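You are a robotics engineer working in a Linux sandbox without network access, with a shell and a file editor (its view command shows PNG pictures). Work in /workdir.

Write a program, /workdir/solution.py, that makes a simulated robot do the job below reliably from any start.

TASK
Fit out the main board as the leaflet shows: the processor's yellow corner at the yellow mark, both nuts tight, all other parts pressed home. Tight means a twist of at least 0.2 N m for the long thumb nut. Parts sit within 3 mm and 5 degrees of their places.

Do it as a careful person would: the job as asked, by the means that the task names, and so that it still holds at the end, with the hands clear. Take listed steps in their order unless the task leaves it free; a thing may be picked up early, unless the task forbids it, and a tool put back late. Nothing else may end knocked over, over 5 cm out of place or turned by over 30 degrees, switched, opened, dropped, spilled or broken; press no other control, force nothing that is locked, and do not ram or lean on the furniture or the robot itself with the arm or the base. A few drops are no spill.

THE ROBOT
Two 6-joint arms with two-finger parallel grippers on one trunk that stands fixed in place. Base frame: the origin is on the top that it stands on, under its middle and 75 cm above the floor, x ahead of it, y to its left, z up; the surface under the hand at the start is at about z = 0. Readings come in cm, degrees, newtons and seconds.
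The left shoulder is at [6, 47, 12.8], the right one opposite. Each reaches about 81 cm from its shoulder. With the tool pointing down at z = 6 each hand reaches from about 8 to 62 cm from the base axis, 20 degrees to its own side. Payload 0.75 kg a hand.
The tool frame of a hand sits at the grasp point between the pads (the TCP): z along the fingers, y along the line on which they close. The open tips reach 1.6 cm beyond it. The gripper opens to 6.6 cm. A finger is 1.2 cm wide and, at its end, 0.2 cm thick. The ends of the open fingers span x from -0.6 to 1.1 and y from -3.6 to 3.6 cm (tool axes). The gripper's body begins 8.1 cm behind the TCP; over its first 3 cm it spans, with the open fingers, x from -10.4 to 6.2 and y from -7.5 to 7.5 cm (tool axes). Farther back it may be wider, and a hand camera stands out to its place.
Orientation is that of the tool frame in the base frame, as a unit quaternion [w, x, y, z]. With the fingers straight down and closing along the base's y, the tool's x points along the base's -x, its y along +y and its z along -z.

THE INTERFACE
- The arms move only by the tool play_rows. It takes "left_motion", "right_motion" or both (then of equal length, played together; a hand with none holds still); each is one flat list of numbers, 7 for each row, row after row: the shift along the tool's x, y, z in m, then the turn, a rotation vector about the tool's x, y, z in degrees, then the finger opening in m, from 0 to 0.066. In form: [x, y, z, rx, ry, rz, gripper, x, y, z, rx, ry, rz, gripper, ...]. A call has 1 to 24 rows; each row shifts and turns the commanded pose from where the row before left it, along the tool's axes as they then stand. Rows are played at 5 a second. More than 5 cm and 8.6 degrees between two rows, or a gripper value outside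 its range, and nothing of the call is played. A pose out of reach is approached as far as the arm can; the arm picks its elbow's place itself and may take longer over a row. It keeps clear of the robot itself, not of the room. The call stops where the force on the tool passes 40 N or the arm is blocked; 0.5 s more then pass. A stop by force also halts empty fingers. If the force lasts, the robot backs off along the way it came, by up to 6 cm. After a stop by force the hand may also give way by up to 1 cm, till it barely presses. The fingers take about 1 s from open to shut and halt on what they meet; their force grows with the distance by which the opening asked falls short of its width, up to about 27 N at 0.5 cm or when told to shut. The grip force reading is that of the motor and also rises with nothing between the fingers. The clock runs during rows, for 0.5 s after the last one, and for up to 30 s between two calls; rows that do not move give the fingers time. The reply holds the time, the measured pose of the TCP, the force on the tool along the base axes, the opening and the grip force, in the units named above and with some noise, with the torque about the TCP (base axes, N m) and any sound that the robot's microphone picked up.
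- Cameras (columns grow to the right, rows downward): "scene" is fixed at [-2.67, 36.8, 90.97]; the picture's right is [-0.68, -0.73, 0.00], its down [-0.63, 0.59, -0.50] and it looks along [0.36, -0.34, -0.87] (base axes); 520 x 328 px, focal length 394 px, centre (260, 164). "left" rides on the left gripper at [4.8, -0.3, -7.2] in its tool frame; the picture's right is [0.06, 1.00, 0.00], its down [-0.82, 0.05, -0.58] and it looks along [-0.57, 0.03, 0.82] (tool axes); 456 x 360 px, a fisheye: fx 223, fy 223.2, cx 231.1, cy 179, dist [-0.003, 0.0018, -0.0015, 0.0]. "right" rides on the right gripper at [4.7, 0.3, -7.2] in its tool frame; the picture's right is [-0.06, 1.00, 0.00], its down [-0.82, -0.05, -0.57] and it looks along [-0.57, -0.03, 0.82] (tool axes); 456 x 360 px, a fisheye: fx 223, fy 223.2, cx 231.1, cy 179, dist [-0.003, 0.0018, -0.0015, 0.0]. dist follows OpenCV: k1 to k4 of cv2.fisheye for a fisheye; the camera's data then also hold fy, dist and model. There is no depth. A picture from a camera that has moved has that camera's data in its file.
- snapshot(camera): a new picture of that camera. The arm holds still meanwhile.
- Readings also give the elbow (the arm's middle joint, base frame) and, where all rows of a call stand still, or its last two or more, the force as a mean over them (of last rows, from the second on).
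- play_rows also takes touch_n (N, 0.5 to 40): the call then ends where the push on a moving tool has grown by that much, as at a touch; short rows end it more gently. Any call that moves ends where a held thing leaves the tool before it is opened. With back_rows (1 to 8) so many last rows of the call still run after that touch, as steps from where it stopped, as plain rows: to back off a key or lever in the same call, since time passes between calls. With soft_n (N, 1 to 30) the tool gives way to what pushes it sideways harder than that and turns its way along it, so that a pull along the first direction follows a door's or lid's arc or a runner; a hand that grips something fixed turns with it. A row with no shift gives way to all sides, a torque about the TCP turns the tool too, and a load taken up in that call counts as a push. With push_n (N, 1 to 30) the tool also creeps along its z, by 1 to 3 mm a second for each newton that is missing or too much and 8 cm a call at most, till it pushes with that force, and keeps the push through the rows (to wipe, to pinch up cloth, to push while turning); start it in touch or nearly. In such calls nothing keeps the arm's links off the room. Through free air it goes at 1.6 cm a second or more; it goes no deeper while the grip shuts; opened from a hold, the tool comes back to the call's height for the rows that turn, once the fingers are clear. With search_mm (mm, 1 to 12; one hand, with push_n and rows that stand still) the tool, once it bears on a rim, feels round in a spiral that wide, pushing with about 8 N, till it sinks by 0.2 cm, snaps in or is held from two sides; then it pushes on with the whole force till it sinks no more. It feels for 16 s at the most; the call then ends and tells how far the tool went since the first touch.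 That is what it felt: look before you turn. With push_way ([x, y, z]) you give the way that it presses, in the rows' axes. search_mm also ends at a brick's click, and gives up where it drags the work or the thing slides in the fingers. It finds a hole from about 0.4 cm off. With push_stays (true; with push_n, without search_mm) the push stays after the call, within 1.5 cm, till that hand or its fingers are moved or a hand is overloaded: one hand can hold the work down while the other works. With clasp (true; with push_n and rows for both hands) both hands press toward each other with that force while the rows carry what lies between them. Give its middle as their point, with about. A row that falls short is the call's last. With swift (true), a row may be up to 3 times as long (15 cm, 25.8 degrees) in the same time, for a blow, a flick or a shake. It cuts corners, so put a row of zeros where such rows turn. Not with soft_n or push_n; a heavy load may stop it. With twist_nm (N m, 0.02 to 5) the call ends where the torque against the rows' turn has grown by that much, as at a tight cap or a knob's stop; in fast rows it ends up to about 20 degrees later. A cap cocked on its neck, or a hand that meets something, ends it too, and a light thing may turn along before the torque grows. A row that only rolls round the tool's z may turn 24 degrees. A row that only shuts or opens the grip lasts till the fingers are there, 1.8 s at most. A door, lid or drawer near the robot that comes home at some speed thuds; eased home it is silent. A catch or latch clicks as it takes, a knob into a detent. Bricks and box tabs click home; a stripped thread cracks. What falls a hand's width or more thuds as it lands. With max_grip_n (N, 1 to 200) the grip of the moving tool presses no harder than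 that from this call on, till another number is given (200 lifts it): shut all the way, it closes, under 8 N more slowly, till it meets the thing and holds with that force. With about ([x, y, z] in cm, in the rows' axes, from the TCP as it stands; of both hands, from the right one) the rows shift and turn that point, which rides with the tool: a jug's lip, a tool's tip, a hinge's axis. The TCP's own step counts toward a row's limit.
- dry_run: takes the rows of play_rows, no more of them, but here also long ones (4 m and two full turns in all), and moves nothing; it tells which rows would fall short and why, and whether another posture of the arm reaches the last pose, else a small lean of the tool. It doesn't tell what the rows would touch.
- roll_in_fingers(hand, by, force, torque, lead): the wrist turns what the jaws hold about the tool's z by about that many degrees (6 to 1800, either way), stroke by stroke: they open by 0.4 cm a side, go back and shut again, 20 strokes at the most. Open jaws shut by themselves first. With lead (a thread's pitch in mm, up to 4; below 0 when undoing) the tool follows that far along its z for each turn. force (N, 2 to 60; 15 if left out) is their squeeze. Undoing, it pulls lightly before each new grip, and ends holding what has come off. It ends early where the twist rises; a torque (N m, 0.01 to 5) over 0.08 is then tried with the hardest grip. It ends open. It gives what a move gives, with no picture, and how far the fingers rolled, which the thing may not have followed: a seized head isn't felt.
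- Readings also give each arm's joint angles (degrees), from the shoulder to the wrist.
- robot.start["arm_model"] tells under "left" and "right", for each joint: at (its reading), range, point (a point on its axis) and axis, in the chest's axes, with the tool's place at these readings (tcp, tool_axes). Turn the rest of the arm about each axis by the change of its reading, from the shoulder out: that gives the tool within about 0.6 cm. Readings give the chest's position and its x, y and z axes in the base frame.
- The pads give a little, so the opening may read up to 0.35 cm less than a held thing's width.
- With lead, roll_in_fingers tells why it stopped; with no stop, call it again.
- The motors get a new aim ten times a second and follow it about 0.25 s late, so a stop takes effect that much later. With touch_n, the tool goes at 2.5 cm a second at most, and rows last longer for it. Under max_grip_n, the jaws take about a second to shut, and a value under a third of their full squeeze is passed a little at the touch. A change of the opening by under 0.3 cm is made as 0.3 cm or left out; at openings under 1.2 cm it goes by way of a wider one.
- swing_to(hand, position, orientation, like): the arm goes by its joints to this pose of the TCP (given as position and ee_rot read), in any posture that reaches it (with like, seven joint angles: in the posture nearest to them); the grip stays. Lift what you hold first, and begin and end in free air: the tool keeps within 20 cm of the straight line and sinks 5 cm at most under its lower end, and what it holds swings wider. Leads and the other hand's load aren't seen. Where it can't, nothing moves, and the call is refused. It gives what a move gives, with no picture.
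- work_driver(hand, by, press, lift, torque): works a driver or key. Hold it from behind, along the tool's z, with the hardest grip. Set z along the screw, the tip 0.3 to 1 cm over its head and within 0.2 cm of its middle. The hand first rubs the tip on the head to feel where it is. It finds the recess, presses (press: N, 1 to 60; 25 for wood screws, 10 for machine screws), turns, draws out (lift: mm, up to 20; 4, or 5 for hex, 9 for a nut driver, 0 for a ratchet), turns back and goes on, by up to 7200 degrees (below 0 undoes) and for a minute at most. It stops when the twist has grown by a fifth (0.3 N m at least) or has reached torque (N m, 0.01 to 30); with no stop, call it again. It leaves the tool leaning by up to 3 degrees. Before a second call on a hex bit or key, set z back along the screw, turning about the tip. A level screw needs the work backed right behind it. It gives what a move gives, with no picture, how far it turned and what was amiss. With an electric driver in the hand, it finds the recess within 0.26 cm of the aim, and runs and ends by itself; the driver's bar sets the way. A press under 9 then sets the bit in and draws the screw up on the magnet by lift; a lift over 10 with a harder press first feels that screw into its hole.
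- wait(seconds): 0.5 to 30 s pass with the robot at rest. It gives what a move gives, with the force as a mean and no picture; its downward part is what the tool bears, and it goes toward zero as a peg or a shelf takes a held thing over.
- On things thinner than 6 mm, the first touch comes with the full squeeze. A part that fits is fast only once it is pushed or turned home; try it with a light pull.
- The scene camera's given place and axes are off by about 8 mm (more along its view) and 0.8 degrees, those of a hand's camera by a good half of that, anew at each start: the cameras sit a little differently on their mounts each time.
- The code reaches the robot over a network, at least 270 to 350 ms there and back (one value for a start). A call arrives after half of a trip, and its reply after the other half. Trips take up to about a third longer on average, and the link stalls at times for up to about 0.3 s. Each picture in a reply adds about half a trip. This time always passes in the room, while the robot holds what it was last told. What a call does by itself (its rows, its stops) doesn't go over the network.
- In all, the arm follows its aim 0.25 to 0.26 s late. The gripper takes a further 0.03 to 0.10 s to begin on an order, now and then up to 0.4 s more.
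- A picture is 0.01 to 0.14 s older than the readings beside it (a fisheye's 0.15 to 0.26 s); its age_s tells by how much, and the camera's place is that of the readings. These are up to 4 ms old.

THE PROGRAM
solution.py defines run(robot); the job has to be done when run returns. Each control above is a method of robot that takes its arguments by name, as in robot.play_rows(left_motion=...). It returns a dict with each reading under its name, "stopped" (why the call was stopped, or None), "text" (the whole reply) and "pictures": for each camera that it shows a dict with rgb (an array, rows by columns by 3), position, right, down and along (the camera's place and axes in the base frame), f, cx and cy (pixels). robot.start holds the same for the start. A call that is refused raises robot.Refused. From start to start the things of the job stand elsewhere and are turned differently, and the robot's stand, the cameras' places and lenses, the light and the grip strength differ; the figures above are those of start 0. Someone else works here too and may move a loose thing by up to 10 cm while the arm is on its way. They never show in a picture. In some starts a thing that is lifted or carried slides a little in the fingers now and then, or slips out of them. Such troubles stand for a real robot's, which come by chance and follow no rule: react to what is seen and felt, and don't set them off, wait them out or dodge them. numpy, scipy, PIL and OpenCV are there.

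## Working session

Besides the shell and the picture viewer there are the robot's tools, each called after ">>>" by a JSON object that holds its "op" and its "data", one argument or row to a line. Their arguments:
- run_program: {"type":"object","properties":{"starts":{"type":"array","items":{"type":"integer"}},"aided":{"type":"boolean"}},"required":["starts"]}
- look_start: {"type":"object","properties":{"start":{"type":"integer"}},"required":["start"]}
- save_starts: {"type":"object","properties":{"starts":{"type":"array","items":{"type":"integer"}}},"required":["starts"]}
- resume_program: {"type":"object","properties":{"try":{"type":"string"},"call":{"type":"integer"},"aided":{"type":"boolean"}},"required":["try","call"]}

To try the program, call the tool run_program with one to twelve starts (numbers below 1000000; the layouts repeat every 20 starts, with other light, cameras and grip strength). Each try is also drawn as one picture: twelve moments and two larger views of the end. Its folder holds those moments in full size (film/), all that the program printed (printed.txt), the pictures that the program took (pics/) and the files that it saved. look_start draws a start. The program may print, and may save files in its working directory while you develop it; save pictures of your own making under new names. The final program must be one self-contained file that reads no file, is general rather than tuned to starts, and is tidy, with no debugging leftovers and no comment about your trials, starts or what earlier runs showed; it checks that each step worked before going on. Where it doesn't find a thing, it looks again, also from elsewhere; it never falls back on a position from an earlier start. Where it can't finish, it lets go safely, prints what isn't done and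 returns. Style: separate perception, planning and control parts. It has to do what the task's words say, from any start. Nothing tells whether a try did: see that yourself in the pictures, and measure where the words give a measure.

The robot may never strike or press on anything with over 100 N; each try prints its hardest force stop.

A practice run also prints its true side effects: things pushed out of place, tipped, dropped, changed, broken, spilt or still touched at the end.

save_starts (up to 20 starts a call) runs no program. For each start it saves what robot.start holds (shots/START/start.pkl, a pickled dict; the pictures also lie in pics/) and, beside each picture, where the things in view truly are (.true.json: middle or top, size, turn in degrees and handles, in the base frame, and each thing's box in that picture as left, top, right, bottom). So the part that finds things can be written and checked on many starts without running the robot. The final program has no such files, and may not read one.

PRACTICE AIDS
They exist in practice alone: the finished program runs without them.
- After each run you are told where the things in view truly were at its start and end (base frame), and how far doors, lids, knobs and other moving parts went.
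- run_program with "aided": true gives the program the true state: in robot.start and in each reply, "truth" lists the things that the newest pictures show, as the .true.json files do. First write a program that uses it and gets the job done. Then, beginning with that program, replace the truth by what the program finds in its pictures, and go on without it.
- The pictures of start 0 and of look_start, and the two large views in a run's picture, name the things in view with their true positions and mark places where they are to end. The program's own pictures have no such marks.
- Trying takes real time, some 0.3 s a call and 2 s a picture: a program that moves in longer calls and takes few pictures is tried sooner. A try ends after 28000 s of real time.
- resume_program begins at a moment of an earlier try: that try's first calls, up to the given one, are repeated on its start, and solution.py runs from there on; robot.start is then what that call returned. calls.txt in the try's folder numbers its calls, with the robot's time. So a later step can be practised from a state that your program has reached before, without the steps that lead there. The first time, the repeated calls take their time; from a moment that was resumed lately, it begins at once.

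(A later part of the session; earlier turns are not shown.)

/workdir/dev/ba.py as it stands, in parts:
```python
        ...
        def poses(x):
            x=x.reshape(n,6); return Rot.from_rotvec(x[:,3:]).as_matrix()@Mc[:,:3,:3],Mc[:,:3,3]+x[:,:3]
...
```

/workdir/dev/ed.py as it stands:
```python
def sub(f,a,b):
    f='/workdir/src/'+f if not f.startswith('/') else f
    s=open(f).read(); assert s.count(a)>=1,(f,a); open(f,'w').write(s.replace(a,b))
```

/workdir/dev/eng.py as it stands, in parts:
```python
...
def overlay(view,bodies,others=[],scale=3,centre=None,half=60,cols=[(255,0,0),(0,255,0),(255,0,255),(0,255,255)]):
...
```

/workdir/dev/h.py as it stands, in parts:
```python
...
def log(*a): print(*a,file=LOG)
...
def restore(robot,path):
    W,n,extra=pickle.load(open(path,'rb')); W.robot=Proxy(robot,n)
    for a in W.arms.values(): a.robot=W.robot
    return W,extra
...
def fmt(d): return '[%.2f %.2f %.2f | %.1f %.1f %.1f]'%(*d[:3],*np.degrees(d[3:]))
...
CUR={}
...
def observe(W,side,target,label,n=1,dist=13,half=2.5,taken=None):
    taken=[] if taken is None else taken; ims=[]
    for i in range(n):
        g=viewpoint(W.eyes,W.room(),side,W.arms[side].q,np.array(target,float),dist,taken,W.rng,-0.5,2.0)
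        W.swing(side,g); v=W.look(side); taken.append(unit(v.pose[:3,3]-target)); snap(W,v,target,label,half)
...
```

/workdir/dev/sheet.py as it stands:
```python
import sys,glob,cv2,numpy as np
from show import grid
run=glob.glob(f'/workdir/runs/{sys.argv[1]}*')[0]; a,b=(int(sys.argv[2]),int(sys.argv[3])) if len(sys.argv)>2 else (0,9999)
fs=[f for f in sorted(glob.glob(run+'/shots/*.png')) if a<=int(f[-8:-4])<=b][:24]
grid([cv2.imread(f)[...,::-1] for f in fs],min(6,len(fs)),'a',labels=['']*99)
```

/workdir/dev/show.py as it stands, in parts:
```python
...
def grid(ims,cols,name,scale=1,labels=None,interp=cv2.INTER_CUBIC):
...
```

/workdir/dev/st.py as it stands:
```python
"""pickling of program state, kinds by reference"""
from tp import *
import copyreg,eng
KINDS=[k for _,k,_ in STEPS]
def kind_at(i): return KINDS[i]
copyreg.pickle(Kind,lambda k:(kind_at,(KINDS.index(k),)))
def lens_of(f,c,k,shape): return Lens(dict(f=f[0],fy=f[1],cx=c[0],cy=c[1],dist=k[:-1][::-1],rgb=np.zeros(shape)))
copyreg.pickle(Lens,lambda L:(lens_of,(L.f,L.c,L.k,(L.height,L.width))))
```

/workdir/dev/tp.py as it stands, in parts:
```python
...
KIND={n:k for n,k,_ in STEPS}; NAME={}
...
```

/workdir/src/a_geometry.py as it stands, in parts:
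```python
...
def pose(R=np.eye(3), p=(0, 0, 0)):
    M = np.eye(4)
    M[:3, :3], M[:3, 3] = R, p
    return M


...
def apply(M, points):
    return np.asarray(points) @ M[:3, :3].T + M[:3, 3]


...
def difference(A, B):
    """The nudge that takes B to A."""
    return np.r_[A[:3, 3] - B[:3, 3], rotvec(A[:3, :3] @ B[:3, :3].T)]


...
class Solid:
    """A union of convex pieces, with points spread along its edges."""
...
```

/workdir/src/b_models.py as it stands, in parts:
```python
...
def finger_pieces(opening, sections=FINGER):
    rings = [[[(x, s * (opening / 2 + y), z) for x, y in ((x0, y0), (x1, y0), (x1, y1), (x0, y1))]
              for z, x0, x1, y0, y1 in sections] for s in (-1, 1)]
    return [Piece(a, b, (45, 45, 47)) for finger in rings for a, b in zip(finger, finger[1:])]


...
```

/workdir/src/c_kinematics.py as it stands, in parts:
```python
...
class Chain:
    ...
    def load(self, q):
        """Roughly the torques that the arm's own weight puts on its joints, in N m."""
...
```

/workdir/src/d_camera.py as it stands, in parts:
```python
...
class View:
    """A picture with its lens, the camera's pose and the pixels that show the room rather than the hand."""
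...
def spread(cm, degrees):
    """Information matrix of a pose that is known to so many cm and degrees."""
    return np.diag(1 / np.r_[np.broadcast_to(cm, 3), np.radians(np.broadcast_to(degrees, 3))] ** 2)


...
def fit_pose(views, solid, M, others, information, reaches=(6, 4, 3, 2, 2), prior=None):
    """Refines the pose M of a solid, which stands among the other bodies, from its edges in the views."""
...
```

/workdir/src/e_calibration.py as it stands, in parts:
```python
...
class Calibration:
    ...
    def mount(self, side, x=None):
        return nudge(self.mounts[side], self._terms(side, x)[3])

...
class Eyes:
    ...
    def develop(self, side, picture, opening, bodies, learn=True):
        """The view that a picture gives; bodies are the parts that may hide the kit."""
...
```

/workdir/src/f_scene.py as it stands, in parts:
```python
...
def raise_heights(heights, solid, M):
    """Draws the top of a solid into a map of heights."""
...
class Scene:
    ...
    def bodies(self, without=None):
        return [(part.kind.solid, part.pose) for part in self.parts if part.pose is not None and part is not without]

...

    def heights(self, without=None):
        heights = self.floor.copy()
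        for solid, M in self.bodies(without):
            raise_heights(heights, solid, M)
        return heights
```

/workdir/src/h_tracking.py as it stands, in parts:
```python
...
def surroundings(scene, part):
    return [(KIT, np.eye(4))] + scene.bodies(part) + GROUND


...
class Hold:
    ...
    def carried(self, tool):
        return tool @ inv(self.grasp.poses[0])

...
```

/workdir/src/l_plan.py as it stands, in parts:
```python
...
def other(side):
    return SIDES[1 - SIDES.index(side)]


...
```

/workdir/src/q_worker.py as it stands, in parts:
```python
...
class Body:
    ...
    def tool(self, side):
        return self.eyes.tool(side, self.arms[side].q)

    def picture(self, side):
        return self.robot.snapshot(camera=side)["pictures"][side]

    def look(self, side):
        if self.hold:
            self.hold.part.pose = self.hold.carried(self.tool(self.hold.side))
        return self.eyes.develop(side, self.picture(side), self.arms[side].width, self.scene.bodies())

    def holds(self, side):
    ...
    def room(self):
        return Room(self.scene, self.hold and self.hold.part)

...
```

>>> {"op": "resume_program", "data": {
  "try": "010_start0",
  "call": 68
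}}

```text
start 0: the program ran to its end; ended at 182 s after 9 calls; force stops 0; side effects: mb beeper is still touched; picture: runs/012_start0/film.png
truly, at the start (base frame, cm): processor middle [33.6, -16.5, 1.9], turned -90.0 degrees; heat sink middle [47.8, -22.0, 2.3], turned -90.0 degrees; processor fan middle [44.4, -33.2, 1.6], turned 83.0 degrees; long thumb nut middle [42.2, -12.9, 1.8], turned 117.0 degrees; blue memory module middle [28.0, -22.0, 2.6], turned -90.0 degrees; long thumb nut middle [40.0, -19.7, 2.7], turned -90.0 degrees; blue memory module middle [23.4, -22.0, 2.6], turned -90.0 degrees; green network card middle [49.5, 32.8, 2.4], turned -168.0 degrees; red sound card middle [40.7, 27.3, 1.5], turned 84.0 degrees; chipset cooler middle [54.4, 10.9, 1.1], turned 148.0 degrees; black beeper middle [34.7, 19.7, 1.5], turned 50.0 degrees; orange firmware module middle [34.6, 32.6, 1.5], turned -106.0 degrees; purple security module middle [47.8, 26.5, 1.5], turned -114.0 degrees; teal flash module middle [53.7, 20.1, 0.8], turned 39.0 degrees; yellow loopback plug middle [15.2, 14.1, 0.6], turned -133.0 degrees; yellow loopback plug middle [22.1, 5.0, 1.4], turned 77.0 degrees
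truly, at the end (base frame, cm): processor middle [39.9, -1.6, 3.8], turned -90.0 degrees; heat sink middle [47.8, -22.0, 2.3], turned -90.0 degrees; processor fan middle [44.4, -33.2, 1.6], turned 83.0 degrees; long thumb nut middle [42.2, -12.9, 1.8], turned 117.0 degrees; blue memory module middle [28.0, -22.0, 2.6], turned -90.0 degrees; long thumb nut middle [40.0, -19.7, 2.7], turned -90.0 degrees; blue memory module middle [23.4, -22.0, 2.6], turned -90.0 degrees; green network card middle [49.6, 32.8, 2.4], turned -167.0 degrees; red sound card middle [40.7, 27.3, 1.5], turned 84.0 degrees; chipset cooler middle [54.4, 10.9, 1.1], turned 148.0 degrees; black beeper middle [31.4, 7.5, 4.5], turned 90.0 degrees; orange firmware module middle [34.6, 32.6, 1.5], turned -108.0 degrees; purple security module middle [47.8, 26.5, 1.5], turned -116.0 degrees; teal flash module middle [53.7, 20.1, 0.8], turned 39.0 degrees; yellow loopback plug middle [15.2, 14.1, 0.6], turned -133.0 degrees; yellow loopback plug middle [22.1, 5.0, 1.4], turned 77.0 degrees
```

```bash
cd /workdir; cat runs/012*/log.txt | cut -c1-300; cd dev; python3 sheet.py 012
```

```text
hover False [-0.03 0.10 0.84 | 0.1 0.1 0.2] [-0.06 -0.20 0.61 | -7.8 -10.8 3.1] 0.5786774504713973
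   glide 72 err [-0.05 0.05 0.17 | -0.1 0.1 0.1] F [-8.2  6.   6.5]
down False [-0.06 0.04 0.72 | -0.1 0.1 0.1] [-0.08 -0.21 0.72 | -0.4 -4.1 -7.3] 0.6023871907446664
   [74] play_rows {'left_motion': 3, 'push_n': 4}   
push4 False [-0.07 -0.01 0.71 | -0.2 0.3 0.1] [0.01 -0.29 0.76 | 1.3 -4.1 2.9] 0.6356131665507598
[-7.8  8.1  7. ]
   [76] play_rows {'left_motion': 3, 'push_n': 10, 'search_mm': 3}   the left tool went since the first touch: [-0.11, -0.12, -0.56]
search False [-0.12 -0.27 0.09 | -1.9 -0.4 0.2] [-0.08 -0.31 -0.04 | -11.0 -16.1 1.3] 0.3230769230769231
[-4.8  4.6 11.9]
```

View /workdir/v/a.png

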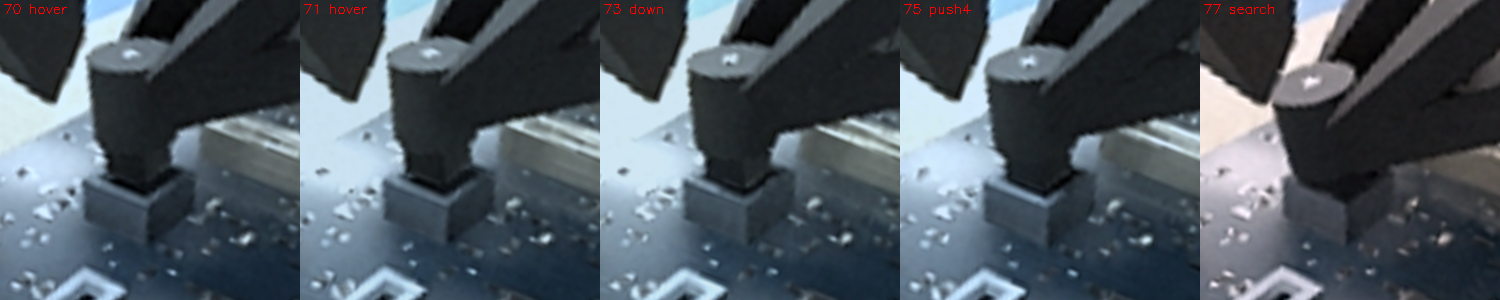

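```bash
cd /workdir/dev; python3 - <<'EOF'
from ed import sub
sub('q_worker.py','''        return self.eyes.develop(side, self.picture(side), self.arms[side].width, self.scene.bodies())
''','''        return self.eyes.develop(side, self.picture(side), self.arms[side].width, self.scene.bodies() + [self.hand(other(side))])

    def hand(self, side):
        return Solid(HAND_BODY + finger_pieces(self.arms[side].width), 100), self.tool(side)
''')
sub('f_scene.py','''    def heights(self, without=None):''','''    def heights(self, without=None):''')
EOF
cat > /workdir/solution.py <<'EOF'
import sys; sys.path.insert(0,'/workdir/dev')
from h import *
def run(robot):
    W,x=restore(robot,'/workdir/runs/010_start0/cp_beeper.pkl'); m=x['move']; hold=W.hold; side='left'; arm=W.arms[side]; c=m.site[:3,3]+[0,0,1.2]
    V=[]; taken=[]; room=W.room(); S,T=W.hand('left'); 
    W.scene.clutter=raise_heights(W.scene.clutter,S,T)
    for i in range(3):
        observe(W,'right',c,'hover',1,14,taken=taken); V.append(CUR['view']); log(V[-1].located,V[-1].pose[:3,3])
    VL=W.look('left')
    p=hold.part; p.pose=hold.carried(W.tool(side)); B=surroundings(W.scene,p)+[W.hand('left')]
    f=fit_pose(V,p.kind.solid,p.pose,B,spread(0.2,15)); log(fmt(difference(p.pose,m.site)),fmt(difference(f.pose,m.site)),f.support)
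    pickle.dump((V,VL,p.pose,B,m.site),open('x.pkl','wb'))
EOF
```

```text
(no output)
```

>>> {"op": "resume_program", "data": {
  "try": "010_start0",
  "call": 68
}}

```text
start 0: the program ran to its end; ended at 169 s after 7 calls; force stops 0; side effects: mb beeper is still touched; picture: runs/013_start0/film.png
truly, at the start (base frame, cm): processor middle [33.6, -16.5, 1.9], turned -90.0 degrees; heat sink middle [47.8, -22.0, 2.3], turned -90.0 degrees; processor fan middle [44.4, -33.2, 1.6], turned 83.0 degrees; long thumb nut middle [42.2, -12.9, 1.8], turned 117.0 degrees; blue memory module middle [28.0, -22.0, 2.6], turned -90.0 degrees; long thumb nut middle [40.0, -19.7, 2.7], turned -90.0 degrees; blue memory module middle [23.4, -22.0, 2.6], turned -90.0 degrees; green network card middle [49.5, 32.8, 2.4], turned -168.0 degrees; red sound card middle [40.7, 27.3, 1.5], turned 84.0 degrees; chipset cooler middle [54.4, 10.9, 1.1], turned 148.0 degrees; black beeper middle [34.7, 19.7, 1.5], turned 50.0 degrees; orange firmware module middle [34.6, 32.6, 1.5], turned -106.0 degrees; purple security module middle [47.8, 26.5, 1.5], turned -114.0 degrees; teal flash module middle [53.7, 20.1, 0.8], turned 39.0 degrees; yellow loopback plug middle [15.2, 14.1, 0.6], turned -133.0 degrees; yellow loopback plug middle [22.1, 5.0, 1.4], turned 77.0 degrees
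truly, at the end (base frame, cm): processor middle [39.9, -1.6, 3.8], turned -90.0 degrees; heat sink middle [47.8, -22.0, 2.3], turned -90.0 degrees; processor fan middle [44.4, -33.2, 1.6], turned 83.0 degrees; long thumb nut middle [42.2, -12.9, 1.8], turned 117.0 degrees; blue memory module middle [28.0, -22.0, 2.6], turned -90.0 degrees; long thumb nut middle [40.0, -19.7, 2.7], turned -90.0 degrees; blue memory module middle [23.4, -22.0, 2.6], turned -90.0 degrees; green network card middle [49.6, 32.8, 2.4], turned -168.0 degrees; red sound card middle [40.7, 27.3, 1.5], turned 84.0 degrees; chipset cooler middle [54.4, 10.9, 1.1], turned 148.0 degrees; black beeper middle [31.5, 7.6, 4.9], turned 94.0 degrees; yellow loopback plug middle [15.2, 14.1, 0.6], turned -133.0 degrees; yellow loopback plug middle [22.1, 5.0, 1.4], turned 77.0 degrees; white loopback plug middle [18.3, 30.5, 0.6], turned 29.0 degrees; bare main board middle [37.5, 3.0, 3.2], turned -90.0 degrees; main board kitting board middle [36.0, 3.0, 1.5], turned -90.0 degrees
```

```bash
cd /workdir; cat runs/013*/log.txt | cut -c1-300; cd dev; cat > t12.py <<'EOF'
from st import *
V,VL,M,B,site=pickle.load(open(glob.glob('/workdir/runs/013*/x.pkl')[0],'rb')); k=KIND['beeper']
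f=fit_pose(V,k.solid,M,B,spread(0.2,15)); print(difference(f.pose,site),f.support)
ims=[overlay(v,[(k.solid,P),(KIT,np.eye(4))],B[1:],6,apply(M,[0,0,0.5]),35 if v is not VL else 35) for P in (M,f.pose) for v in V+[VL]]
grid(ims,4,'a')
EOF
python3 t12.py
```

```text
True [-3.746 -7.082 11.015]
True [-13.24   -3.571  12.049]
True [-7.093  4.771 17.936]
[-0.08 0.10 0.83 | 0.1 0.4 0.0] [-0.02 0.03 0.83 | 2.3 -2.7 -0.4] 0.33737479279615945
[-0.017  0.026  0.832  0.04  -0.047 -0.008] 0.33737479279615945
```

View /workdir/v/a.png

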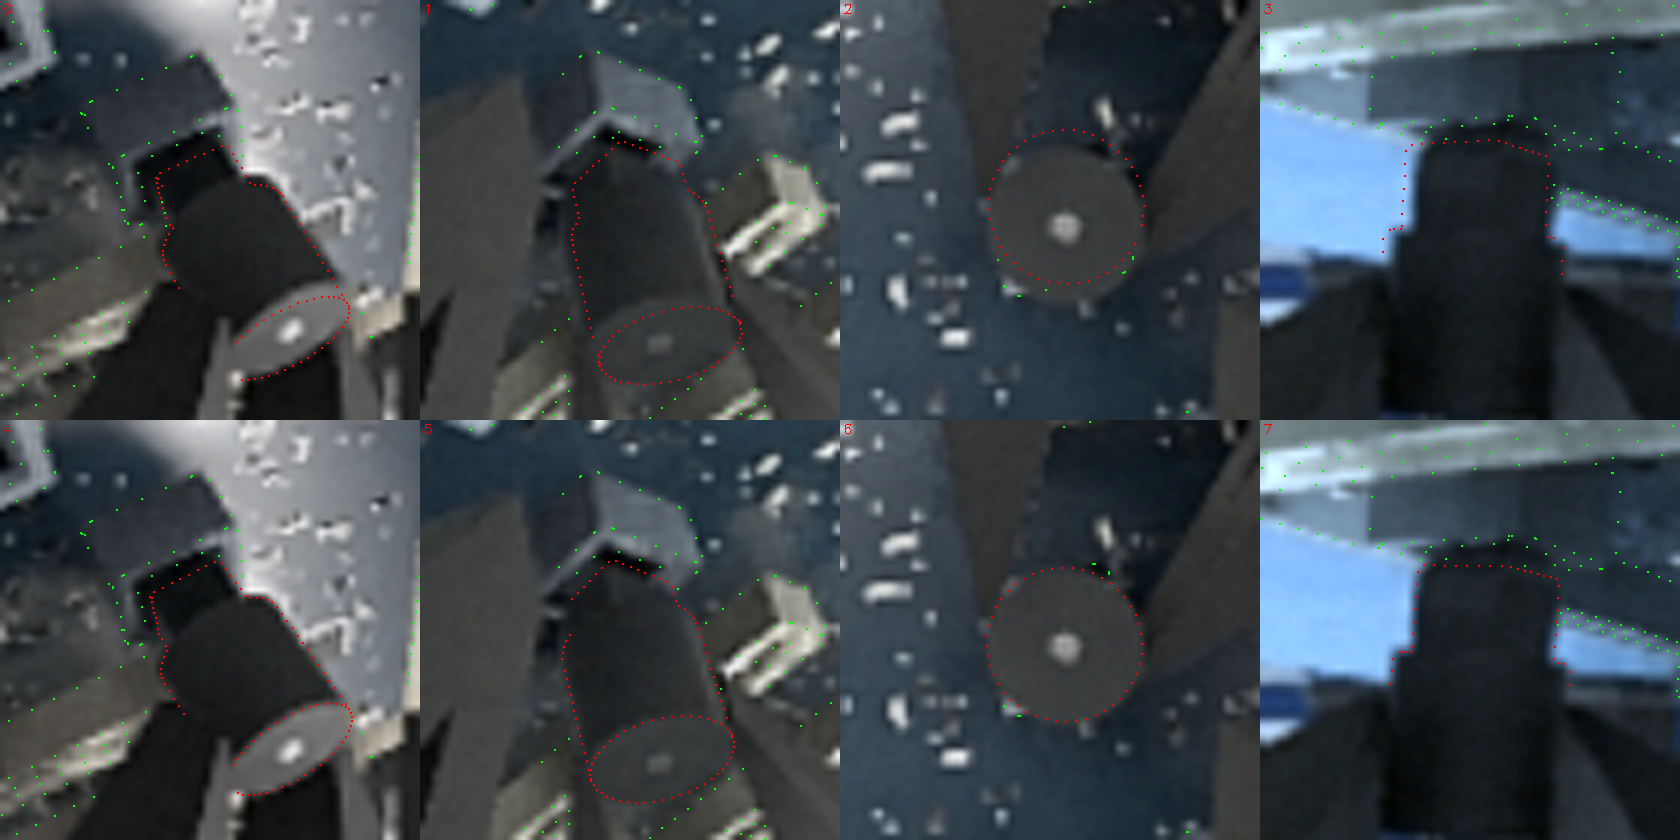

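```bash
cd /workdir/dev; ls ../runs/010_start0/pics | grep left.png | tr '\n' ' '; ls ../runs/013_start0/pics | grep left.png| tr '\n' ' '; cat > t12.py <<'EOF'
from st import *
W,n,x=pickle.load(open('/workdir/runs/010_start0/cp_beeper.pkl','rb')); E=W.eyes; H=E.calibration.mount('left'); k=KIND['beeper']
fs=sorted(glob.glob('/workdir/runs/010_start0/pics/*left.png')); fs=[f for f in fs if 60<int(f[-12:-9])<72]+sorted(glob.glob('/workdir/runs/013_start0/pics/*left.png'))[-1:]
ims=[]
for f in fs:
    v=View(cv2.imread(f)[...,::-1].copy(),E.lenses['left'],H,E.lenses['left'].usable,gain=np.ones(3,np.float32)*1.6)
    ims.append(overlay(v,[(k.solid,inv(W.hold.grasp.poses[0])),(Solid(finger_pieces(1.27,FINGER[:2]),0.1),np.eye(4))],[],7,TIP,32))
grid(ims,4,'a',labels=[f[-12:] for f in fs])
EOF
python3 t12.py
```

```text
000_left.png 003_left.png 006_left.png 008_left.png 011_left.png 014_left.png 016_left.png 019_left.png 021_left.png 024_left.png 026_left.png 029_left.png 073_left.png 081_left.png 085_left.png 090_left.png 093_left.png 096_left.png 101_left.png 104_left.png 109_left.png 112_left.png 114_left.png 121_left.png 124_left.png 129_left.png 132_left.png 134_left.png 141_left.png 143_left.png 150_left.png 152_left.png 172_left.png 178_left.png 184_left.png 097_left.png 
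```

```bash
cd /workdir; wc -l src/*.py dev/*.py; ls runs
```

```text
   184 src/a_geometry.py
   199 src/b_models.py
    90 src/c_kinematics.py
   167 src/d_camera.py
   251 src/e_calibration.py
    96 src/f_scene.py
   269 src/g_finding.py
    80 src/h_tracking.py
   103 src/j_room.py
    83 src/k_grasps.py
   159 src/l_plan.py
    63 src/p_arm.py
   113 src/q_worker.py
    61 src/r_skills.py
    70 dev/ba.py
   106 dev/base.py
    41 dev/boardfit.py
    62 dev/cal.py
     3 dev/ed.py
    71 dev/eng.py
    28 dev/exp1.py
    26 dev/fing.py
    35 dev/fix.py
    19 dev/fix2.py
     3 dev/fix3.py
    60 dev/h.py
    39 dev/kfit.py
    26 dev/kfit2.py
    13 dev/mk.py
    51 dev/parts.py
    19 dev/redo.py
     5 dev/sheet.py
    20 dev/show.py
     8 dev/st.py
    66 dev/survey5.py
     6 dev/t1.py
     9 dev/t10.py
    17 dev/t11.py
     8 dev/t12.py
    17 dev/t2.py
     9 dev/t3.py
    11 dev/t4.py
     3 dev/t5.py
    23 dev/t6.py
    16 dev/t7.py
    19 dev/t8.py
     2 dev/t9.py
    25 dev/tc.py
    16 dev/tf.py
    26 dev/tp.py
    14 dev/tpl.py
  2910 total
002_start0
003_start0
003_start1
003_start2
004_start10
004_start12
004_start14
004_start4
005_start0
005_start14
005_start4
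006_start0
007_start0
007_start1
008_start0
008_start12
009_start1
009_start14
009_start17
009_start18
009_start3
009_start4
009_start7
009_start9
010_start0
011_start0
011_start1
012_start0
013_start0
```

```bash
cd /workdir; cat src/a_geometry.py src/b_models.py
```

```text
import functools
import itertools
from dataclasses import dataclass, field

import cv2
import numpy as np
from scipy.spatial import ConvexHull
from scipy.spatial.transform import Rotation

# ======================================================================================
# Geometry. Lengths are in cm; a pose is a 4 x 4 matrix.
# ======================================================================================

X, Y, Z = np.eye(3)


def unit(v):
    v = np.asarray(v, float)
    return v / (np.linalg.norm(v, axis=-1, keepdims=True) + 1e-12)


def rot(v):
    """Rotation matrix of a rotation vector in radians."""
    return cv2.Rodrigues(np.asarray(v, float))[0]


def turn(axis, degrees):
    return rot(unit(axis) * np.radians(degrees))


def rotvec(R):
    return Rotation.from_matrix(R[:3, :3]).as_rotvec()


def angle(R):
    """Angle of a rotation in degrees."""
    return np.degrees(np.arccos(np.clip((np.trace(R[:3, :3]) - 1) / 2, -1, 1)))


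def between(a, b):
    """Smallest rotation that turns direction a into direction b."""
    axis = np.cross(unit(a), unit(b))
    return rot(unit(axis) * np.arctan2(np.linalg.norm(axis), unit(a) @ unit(b)))


def pose(R=np.eye(3), p=(0, 0, 0)):
    M = np.eye(4)
    M[:3, :3], M[:3, 3] = R, p
    return M


def shift(p):
    return pose(p=p)


def inv(M):
    return pose(M[:3, :3].T, -M[:3, :3].T @ M[:3, 3])


def apply(M, points):
    return np.asarray(points) @ M[:3, :3].T + M[:3, 3]


def nudge(M, d):
    """Pose M shifted by d[:3] and turned about its own origin by d[3:], in world axes."""
    return pose(rot(d[3:]) @ M[:3, :3], M[:3, 3] + d[:3])


def difference(A, B):
    """The nudge that takes B to A."""
    return np.r_[A[:3, 3] - B[:3, 3], rotvec(A[:3, :3] @ B[:3, :3].T)]


def blend(A, B, s):
    return nudge(A, s * difference(B, A))


class Piece:
    """A convex body between two rings of corners."""

    def __init__(self, low, high, colour):
        low, high = np.asarray(low, float), np.asarray(high, float)
        n = len(low)
        nxt = np.roll(np.arange(n), -1)
        self.colour = np.array(colour, float)
        self.corners = np.vstack([low, high])
        self.centre = self.corners.mean(0)
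        self.radius = np.linalg.norm(self.corners - self.centre, axis=1).max()
        sides = np.cross(high[nxt] - low, high - low[nxt])
        caps = [np.cross(r - r[0], r[nxt] - r[0]).sum(0) for r in (low, high)]
        normals = unit(np.vstack([sides, caps]))
        on = np.vstack([(low + high + low[nxt] + high[nxt]) / 4, low.mean(0), high.mean(0)])
        self.normals = normals * np.sign(((on - self.centre) * normals).sum(1))[:, None]
        self.offsets = (on * self.normals).sum(1)
        self.round = n > 8
        self.edges = [edge for i in range(n) for edge in (
            (i, nxt[i], i, n, False), (n + i, n + nxt[i], i, n + 1, False), (i, n + i, i, (i - 1) % n, self.round))]


def prism(outline, z0, z1, colour):
    outline = np.asarray(outline, float)
    return Piece(np.c_[outline, np.full(len(outline), z0)], np.c_[outline, np.full(len(outline), z1)], colour)


def box(x, y, length, width, z0, z1, colour):
    corners = np.array([[-1, -1], [1, -1], [1, 1], [-1, 1]]) * [length / 2, width / 2] + [x, y]
    return prism(corners, z0, z1, colour)


def disc(x, y, diameter, z0, z1, colour, sides=16):
    a = (np.arange(sides) + 0.5) * 2 * np.pi / sides
    return prism(np.c_[np.cos(a), np.sin(a)] * diameter / 2 * (1 + 3.3 / sides ** 2) + [x, y], z0, z1, colour)


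def frame(x, y, length, width, wall, z0, z1, colour):
    """Four walls round a pocket; length and width are the outer ones."""
    return [box(x + s * (length - wall) / 2, y, wall, width, z0, z1, colour) for s in (-1, 1)] + \
           [box(x, y + s * (width - wall) / 2, length, wall, z0, z1, colour) for s in (-1, 1)]


class Solid:
    """A union of convex pieces, with points spread along its edges."""

    def __init__(self, pieces, spacing=0.15):
        self.pieces = pieces
        self.corners = np.vstack([p.corners for p in pieces])
        self.low, self.high = self.corners.min(0), self.corners.max(0)
        self.centres = np.array([p.centre for p in pieces])
        self.radii = np.array([p.radius for p in pieces])
        self.radius = np.linalg.norm(self.corners, axis=1).max()
        rows, first = [], 0
        for piece in pieces:
            for i, j, a, b, smooth in piece.edges:
                count = max(1, round(np.linalg.norm(piece.corners[i] - piece.corners[j]) / spacing))
                rows += [(first + i, first + j, (k + 0.5) / count, smooth, *piece.normals[a], *piece.normals[b])
                         for k in range(count)]
            first += len(piece.corners)
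        rows = np.array(rows)
        self.ends, self.share, self.smooth = rows[:, :2].astype(int), rows[:, 2:3], rows[:, 3] > 0
        self.flanks = rows[:, 4:].reshape(-1, 2, 3)
        start, end = self.corners[self.ends[:, 0]], self.corners[self.ends[:, 1]]
        self.points, self.tangents = start + self.share * (end - start), unit(end - start)

    def clearance(self, points, reach=3.0):
        """Roughly how far each point (own axes) is from the solid, up to reach; below 0 inside."""
        gap = np.full(len(points), reach)
        low, high = points.min(0) - reach, points.max(0) + reach
        for piece in self.pieces:
            if (piece.corners.max(0) > low).all() and (piece.corners.min(0) < high).all():
                gap = np.minimum(gap, (points @ piece.normals.T - piece.offsets).max(1))
        return gap


@dataclass
class Hits:
    """What rays meet first: distance, index of the body, its colour, the face's normal and a number for the face."""
    depth: np.ndarray
    body: np.ndarray
    colour: np.ndarray
    normal: np.ndarray
    face: np.ndarray


def cast(bodies, origin, rays):
    """Casts unit rays from one origin at (solid, pose) pairs."""
    n = len(rays)
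    hits = Hits(np.full(n, 1e3), np.full(n, -1), np.full((n, 3), 255.0), np.zeros((n, 3)), np.full(n, -1))
    for index, (solid, M) in enumerate(bodies):
        o, v = apply(inv(M), origin), rays @ M[:3, :3]
        towards = solid.centres - o
        cone = np.sqrt(np.maximum((towards ** 2).sum(1) - solid.radii ** 2, 0))
        near = towards @ v.T >= np.where(cone > 0, cone, -1e3)[:, None]
        for k in np.flatnonzero(near.any(1)):
            piece, chosen = solid.pieces[k], np.flatnonzero(near[k])
            slope = piece.normals @ v[chosen].T
            t = (piece.offsets - piece.normals @ o)[:, None] / np.where(np.abs(slope) < 1e-9, 1e-9, slope)
            entry = np.where(slope <= -1e-9, t, -1e3)
            enter = entry.max(0)
            ok = (enter > 0) & (enter < np.where(slope > -1e-9, t, 1e3).min(0)) & (enter < hits.depth[chosen])
            side, chosen = entry[:, ok].argmax(0), chosen[ok]
            hits.depth[chosen], hits.body[chosen], hits.colour[chosen] = enter[ok], index, piece.colour
            hits.normal[chosen] = piece.normals[side] @ M[:3, :3].T
            hits.face[chosen] = (index * 256 + k) * 32 + side
    return hits
# ======================================================================================
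# Models. The world frame is the kit's: its origin lies on the table under the middle of
# the board, x runs toward the leaflet, y toward the card slots, z up.
# ======================================================================================

MAT_TOP, BOARD_TOP = 0.8, 3.0

TABLE, MAT, LAMINATE = (122, 160, 195), (200, 194, 175), (68, 84, 98)
SLATE, STEEL, IVORY, GOLD = (140, 154, 167), (205, 209, 211), (222, 220, 210), (205, 172, 80)
GREY, BLACK, WHITE, SILVER = (105, 110, 114), (66, 68, 69), (240, 240, 238), (180, 185, 187)
YELLOW, BRASS, BRONZE, ORANGE = (248, 215, 72), (205, 168, 75), (185, 148, 66), (245, 145, 65)
RED, GREEN, TEAL, BLUE, PURPLE = (208, 80, 75), (75, 158, 95), (64, 183, 179), (92, 136, 215), (150, 103, 205)


def board_pieces():
    z = BOARD_TOP
    pieces = [box(0, 0, 19.0, 24.4, z - 0.16, z, LAMINATE), box(0, 0, 20.4, 25.8, MAT_TOP, 2.0, (160, 163, 160))]
    for y in (10.48, 7.27, 4.06):
        pieces += frame(6.65, y, 2.2, 1.2, 0.25, z, z + 0.76, SLATE)
    for y in (-0.77, -4.48, -8.19):
        pieces += frame(8.14, y, 1.03, 1.8, 0.25, z, z + 0.76, STEEL)
    pieces += frame(0.44, 4.04, 2.0, 2.0, 0.24, z, z + 0.76, SLATE) + frame(-5.98, 4.74, 1.4, 1.4, 0.24, z, z + 0.76, SLATE)
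    for y in (10.47, 7.46):
        pieces += frame(-3.48, y, 5.7, 0.82, 0.3, z, z + 0.7, IVORY)
    for x in (-4.68, -7.48):
        pieces += frame(x, -4.49, 0.8, 13.6, 0.26, z, z + 0.7, SLATE)
    pieces += [box(2.25, -4.49, 4.82, 4.82, z, z + 0.38, (75, 75, 78)), box(2.25, -4.49, 3.22, 3.22, z, z + 0.39, GOLD)]
    for a, b in itertools.product((-1, 1), repeat=2):
        pieces += [box(2.25 + 2.24 * a, -4.49 + 1.8 * b, 0.36, 1.23, z + 0.38, z + 0.68, STEEL),
                   box(2.25 + 1.8 * a, -4.49 + 2.24 * b, 1.23, 0.36, z + 0.38, z + 0.68, STEEL)]
    for y in (0.51, -9.49):
        pieces += [disc(2.25, y, 1.2, z, z + 0.9, (190, 192, 196)), disc(2.25, y, 0.57, z, z + 2.4, (200, 200, 205))]
    pieces += [box(2.44, 9.26, 1.16, 3.26, z, z + 0.01, WHITE),
               prism([(-0.98, -1.06), (-0.98, -2.43), (0.39, -1.06)], z, z + 0.01, YELLOW)]
    for y in -1.2 - 1.1 * np.arange(7):
        pieces += [disc(-2.36, y, 0.66, z, z + 0.76, (50, 55, 70), 10), disc(-2.36, y, 0.66, z + 0.76, z + 0.78, (200, 205, 230), 10)]
    return pieces


def mat_pieces():
    z = MAT_TOP
    pieces = [box(-1.5, 0, 32, 74, 0, z, MAT), box(-15.95, 0, 1.85, 15, z, z + 0.01, (228, 218, 107))]
    holders = [(-11, y, 1.55, 2.3) for y in (20, 26, 32)] + [(-4, y, 2.7, 1.7) for y in (20, 26, 32)]
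    for x, y, length, width in holders + [(3.5, 20, 1.9, 1.9), (9.5, 20, 2.5, 2.5)]:
        pieces += frame(x, y, length, width, 0.49, z, z + 0.86, GREY)
    for y in (28, 33.5):
        pieces += frame(7, y, 7.5, 1.3, 0.51, z, z + 0.7, GREY)
        pieces += [box(7 + 3.4 * a, y + 0.3 * b, 0.78, 0.38, z, z + 2.05, GREY) for a in (-1, 1) for b in (-1, 1)]
    for x in (-9.5, -14.1):
        pieces += [box(x, -25, 1.2, 13.9, z, z + 0.7, BLACK)]
        pieces += [box(x + 0.58 * a, -25 + 6.13 * b, 0.4, 0.8, z, z + 2.17, BLACK) for a in (-1, 1) for b in (-1, 1)]
    pieces += [box(-3.9, -19.5, 2.4, 2.4, z, z + 0.8, GREY)]
    return pieces + [disc(2.5, y, 0.5, z, z + 1.15, GREY) for y in (-17.5, -22.7)]


KIT = Solid(board_pieces() + mat_pieces(), 0.3)
STANDS = Solid([disc(3, 0, 15, 0, 8, BLACK), disc(3, 0, 7, 0, 60, BLACK)] + [disc(6, y, 20, 0, 16, BLACK) for y in (-47, 47)], 100)
GROUND = [(Solid([box(0, 0, 200, 300, -1, 0, TABLE)], 1000), np.eye(4))]

# The hand, in the tool's frame. A finger's sections are z, then x from and to, then y from and to, counted from the opening.
TIP = np.array([0.35, 0, 1.58])
CAMERA_PLACE = np.array([4.8, 0, -7.2])
WIDEST = 6.6
FINGER = np.array([(1.58, -0.16, 0.86, 0.02, 0.2), (-3.0, -1.9, 1.72, 0.39, 2.07), (-4.2, -2.5, 2.6, 0.48, 2.5),
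                   (-5.4, -2.9, 2.8, 0.56, 2.7), (-7.7, -2.3, 2.2, 0.6, 2.7)])
HAND_BODY = [box(0, 0, 5.2, 14.8, -10.0, -7.7, BLACK), box(-0.9, -0.2, 5.4, 4.4, -13.5, -10.0, BLACK),
             disc(0, 0, 7.6, -22.0, -13.5, BLACK, 8),
             Piece(*[[(5.7, y, -7.4), (6.5, y, -8.8), (5.2, y, -9.7), (4.3, y, -8.3)] for y in (-1.0, 1.0)], BLACK),
             Piece(*[[(-10.6, y, -9.6), (-11.8, y, -12.0), (-7.6, y, -14.0), (-3.6, y, -13.6), (-3.6, y, -11.6)]
                     for y in (-2.3, 2.3)], BLACK)]


def finger_pieces(opening, sections=FINGER):
    rings = [[[(x, s * (opening / 2 + y), z) for x, y in ((x0, y0), (x1, y0), (x1, y1), (x0, y1))]
              for z, x0, x1, y0, y1 in sections] for s in (-1, 1)]
    return [Piece(a, b, (45, 45, 47)) for finger in rings for a, b in zip(finger, finger[1:])]


@dataclass(eq=False)
class Kind:
    """A kind of part. Its origin is the middle of its underside, and seated its axes are the kit's.

    grips: where fingers can pinch it, as middle, closing axis and width. turns: how many ways round it fits.
    entry: how far above its seat it first meets its socket. tell: the colour that gives it away.
    packed: the places in the kit that are made for it."""
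    solid: Solid
    tell: tuple
    grips: list
    turns: int
    entry: float
    packed: list = field(default_factory=list)

    def symmetries(self):
        return np.array([pose(turn(Z, 360 * k / self.turns)) for k in range(self.turns)])

    def middle(self):
        return (self.solid.low + self.solid.high) / 2

    def rolls(self):
        return self.solid.pieces[0].round

    def rests(self):
        """The poses in which it stands firmly on level ground at z = 0, with its middle over the origin."""
        rests = []
        for *down, offset in ConvexHull(self.solid.corners).equations:
            R = between(down, -Z) if down[2] < 0.999 else turn(X, 180)
            if all(M[2, :3] @ S[:3, :3] @ R[2] < 0.995 for M in rests for S in self.symmetries()) and self.firmness(R) > 0.11:
                rests.append(pose(R, [*(-R @ self.middle())[:2], -offset]))
        return rests

    def firmness(self, R):
        """The slope at which it tips over when it stands turned by R."""
        volumes = [ConvexHull(piece.corners).volume for piece in self.solid.pieces]
        corners = (self.solid.corners - np.average(self.solid.centres, 0, volumes)) @ R.T
        base = cv2.convexHull(corners[corners[:, 2] < corners[:, 2].min() + 0.02, :2].astype(np.float32))
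        return cv2.pointPolygonTest(base, (0, 0), True) / -corners[:, 2].min()


def module(colour):
    pieces = [box(0, 0, 2.18, 1.32, 0.7, 2.3, colour), box(0, 0, 1.6, 0.58, 0, 0.7, BLACK)]
    return Kind(Solid(pieces), colour, [((0, 0, 1.55), X, 2.18), ((0, 0, 1.55), Y, 1.32), ((0, 0, 1.15), Z, 2.3)], 2, 0.7)


def plug(colour):
    pieces = [box(0, 0, 1.13, 1.7, 0.68, 3.05, colour), box(0, 0, 0.46, 1.22, 0, 0.68, SILVER)]
    return Kind(Solid(pieces), colour, [((0, 0, 2.0), X, 1.13), ((0, 0, 2.0), Y, 1.7), ((0, 0, 1.52), Z, 3.05)], 2, 0.7)


def card(colour):
    pieces = [box(0, 0, 7.6, 0.15, 0.59, 4.6, colour), box(0, 0, 7.6, 0.78, 4.6, 5.4, colour), box(0, 0, 5.0, 0.15, 0, 0.59, GOLD),
              box(2.9, -0.66, 1.8, 1.18, 2.65, 4.37, SILVER), box(-1.2, -0.12, 1.6, 0.1, 1.77, 3.37, BLACK),
              box(-0.94, 0.12, 1.0, 0.1, 1.7, 2.7, BLACK)]
    grips = [((x, 0, 4.9), Y, 0.78) for x in (-2.8, -1.4, 0, 2.8)] + [((x, 0, 2.7), Z, 5.4) for x in (-1.8, 0, 1.8)]
    grips += [((x, 0, 3.0), Z, 4.81) for x in (-3.25, 3.25)] + [((2.9, -0.65, 3.5), X, 1.8)]
    return Kind(Solid(pieces, 0.2), colour, grips, 1, 0.6, [(7, y, 1.0) for y in (28, 33.5)])


def processor():
    corner = prism([(-1.56, 1.56), (-1.56, 0.21), (-0.21, 1.56)], 0.17, 0.51, YELLOW)
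    pieces = [box(0, 0, 3.8, 3.8, 0, 0.17, GREEN), box(0, 0, 3.14, 3.14, 0.17, 0.5, SILVER), corner]
    return Kind(Solid(pieces), GREEN, [((0, 0, 0.1), axis, 3.8) for axis in (X, Y)], 1, 0.3, [(-3.9, -19.5, 1.6)])


def beeper():
    pieces = [disc(0, 0, 1.38, 0.68, 2.08, BLACK, 24), box(0, 0, 0.8, 0.8, 0, 0.68, BLACK)]
    return Kind(Solid(pieces, 0.1), BLACK, [((0, 0, 1.45), turn(Z, a) @ X, 1.38) for a in range(0, 90, 15)], 4, 0.7)


def cooler():
    pieces = [box(0, 0, 2.4, 2.4, 0.7, 2.08, BRONZE), box(0, 0, 1.4, 1.4, 0, 0.7, BLACK)]
    return Kind(Solid(pieces, 0.1), BRONZE, [((0, 0, 1.4), X, 2.4), ((0, 0, 1.04), Z, 2.08)], 4, 0.7)


def heat_sink():
    pieces = frame(0, 0, 6.03, 6.03, 0.28, 2.65, 2.97, STEEL) + [box(0, 0, 5.9, 5.7, 0.4, 2.65, GREY), box(0, 0, 1.8, 12, 0, 0.4, STEEL)]
    pieces += [box(0, 0, 6.03, 6.03, 0, 0.4, STEEL)] + [box(0, y, 6.03, 0.16, 0.4, 2.65, STEEL) for y in (-2.935, 2.935)]
    pieces += [disc(0, y, 0.7, 0, 0.41, GREY, 10) for y in (-5, 5)]
    return Kind(Solid(pieces, 0.25), SILVER, [((0, 0, 1.8), axis, 6.03) for axis in (X, Y)], 2, 1.5)


def nut():
    pieces = [disc(0, 0, 2.4, 2.6, 3.7, BRASS, 24), disc(0, 0, 1.37, 0, 2.6, BRASS, 24), disc(0, 0, 0.6, -0.001, 3.701, (60, 45, 20), 10)]
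    return Kind(Solid(pieces), BRASS, [((0, 0, 3.15), X, 2.4), ((0, 0, 1.5), X, 1.37)], 24, 1.0, [(2.5, y, 0.8) for y in (-17.5, -22.7)])


def fan():
    pieces = [box(0, 0, 5.4, 5.4, 0, 1.48, BLACK), disc(0, 0, 1.6, 0.1, 1.49, WHITE)]
    return Kind(Solid(pieces, 0.2), BLACK, [((0, 0, 0.85), X, 5.4)], 4, 0.4)


def memory():
    pieces = [box(0, 0, 0.72, 13.25, 0.65, 3.3, BLUE), box(0, 0, 0.15, 13.0, 0, 0.65, GOLD), box(0, -4.21, 0.74, 3.04, 1.8, 3.31, WHITE)]
    grips = [((0, y, 2.5), X, 0.72) for y in (-3, 0, 3)] + [((0, y, 1.65), Z, 3.3) for y in (-3, 0, 3)]
    return Kind(Solid(pieces, 0.3), BLUE, grips, 1, 0.65, [(x, -25, 1.0) for x in (-9.5, -14.1)])


PROCESSOR, SINK, NUT, FAN, MEMORY, YELLOW_PLUG = processor(), heat_sink(), nut(), fan(), memory(), plug(YELLOW)

# The leaflet's steps in their order: name, kind and seat.
STEPS = [
    ("processor", PROCESSOR, (2.25, -4.49, 3.39)),
    ("beeper", beeper(), (-5.98, 4.74, 3.06)),
    ("chipset cooler", cooler(), (0.44, 4.04, 3.06)),
    ("teal module", module(TEAL), (6.65, 4.06, 3.06)),
    ("purple module", module(PURPLE), (6.65, 7.27, 3.06)),
    ("orange module", module(ORANGE), (6.65, 10.48, 3.06)),
    ("white plug", plug(WHITE), (8.14, -8.19, 3.06)),
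    ("first yellow plug", YELLOW_PLUG, (8.14, -4.48, 3.06)),
    ("second yellow plug", YELLOW_PLUG, (8.14, -0.77, 3.06)),
    ("heat sink", SINK, (2.25, -4.49, 3.9)),
    ("first nut", NUT, (2.25, 0.51, 4.36)),
    ("second nut", NUT, (2.25, -9.49, 4.36)),
    ("fan", FAN, (2.25, -4.49, 6.5)),
    ("first memory module", MEMORY, (-4.68, -4.49, 3.06)),
    ("second memory module", MEMORY, (-7.48, -4.49, 3.06)),
    ("red card", card(RED), (-3.48, 7.46, 3.08)),
    ("green card", card(GREEN), (-3.48, 10.47, 3.08)),
]
```

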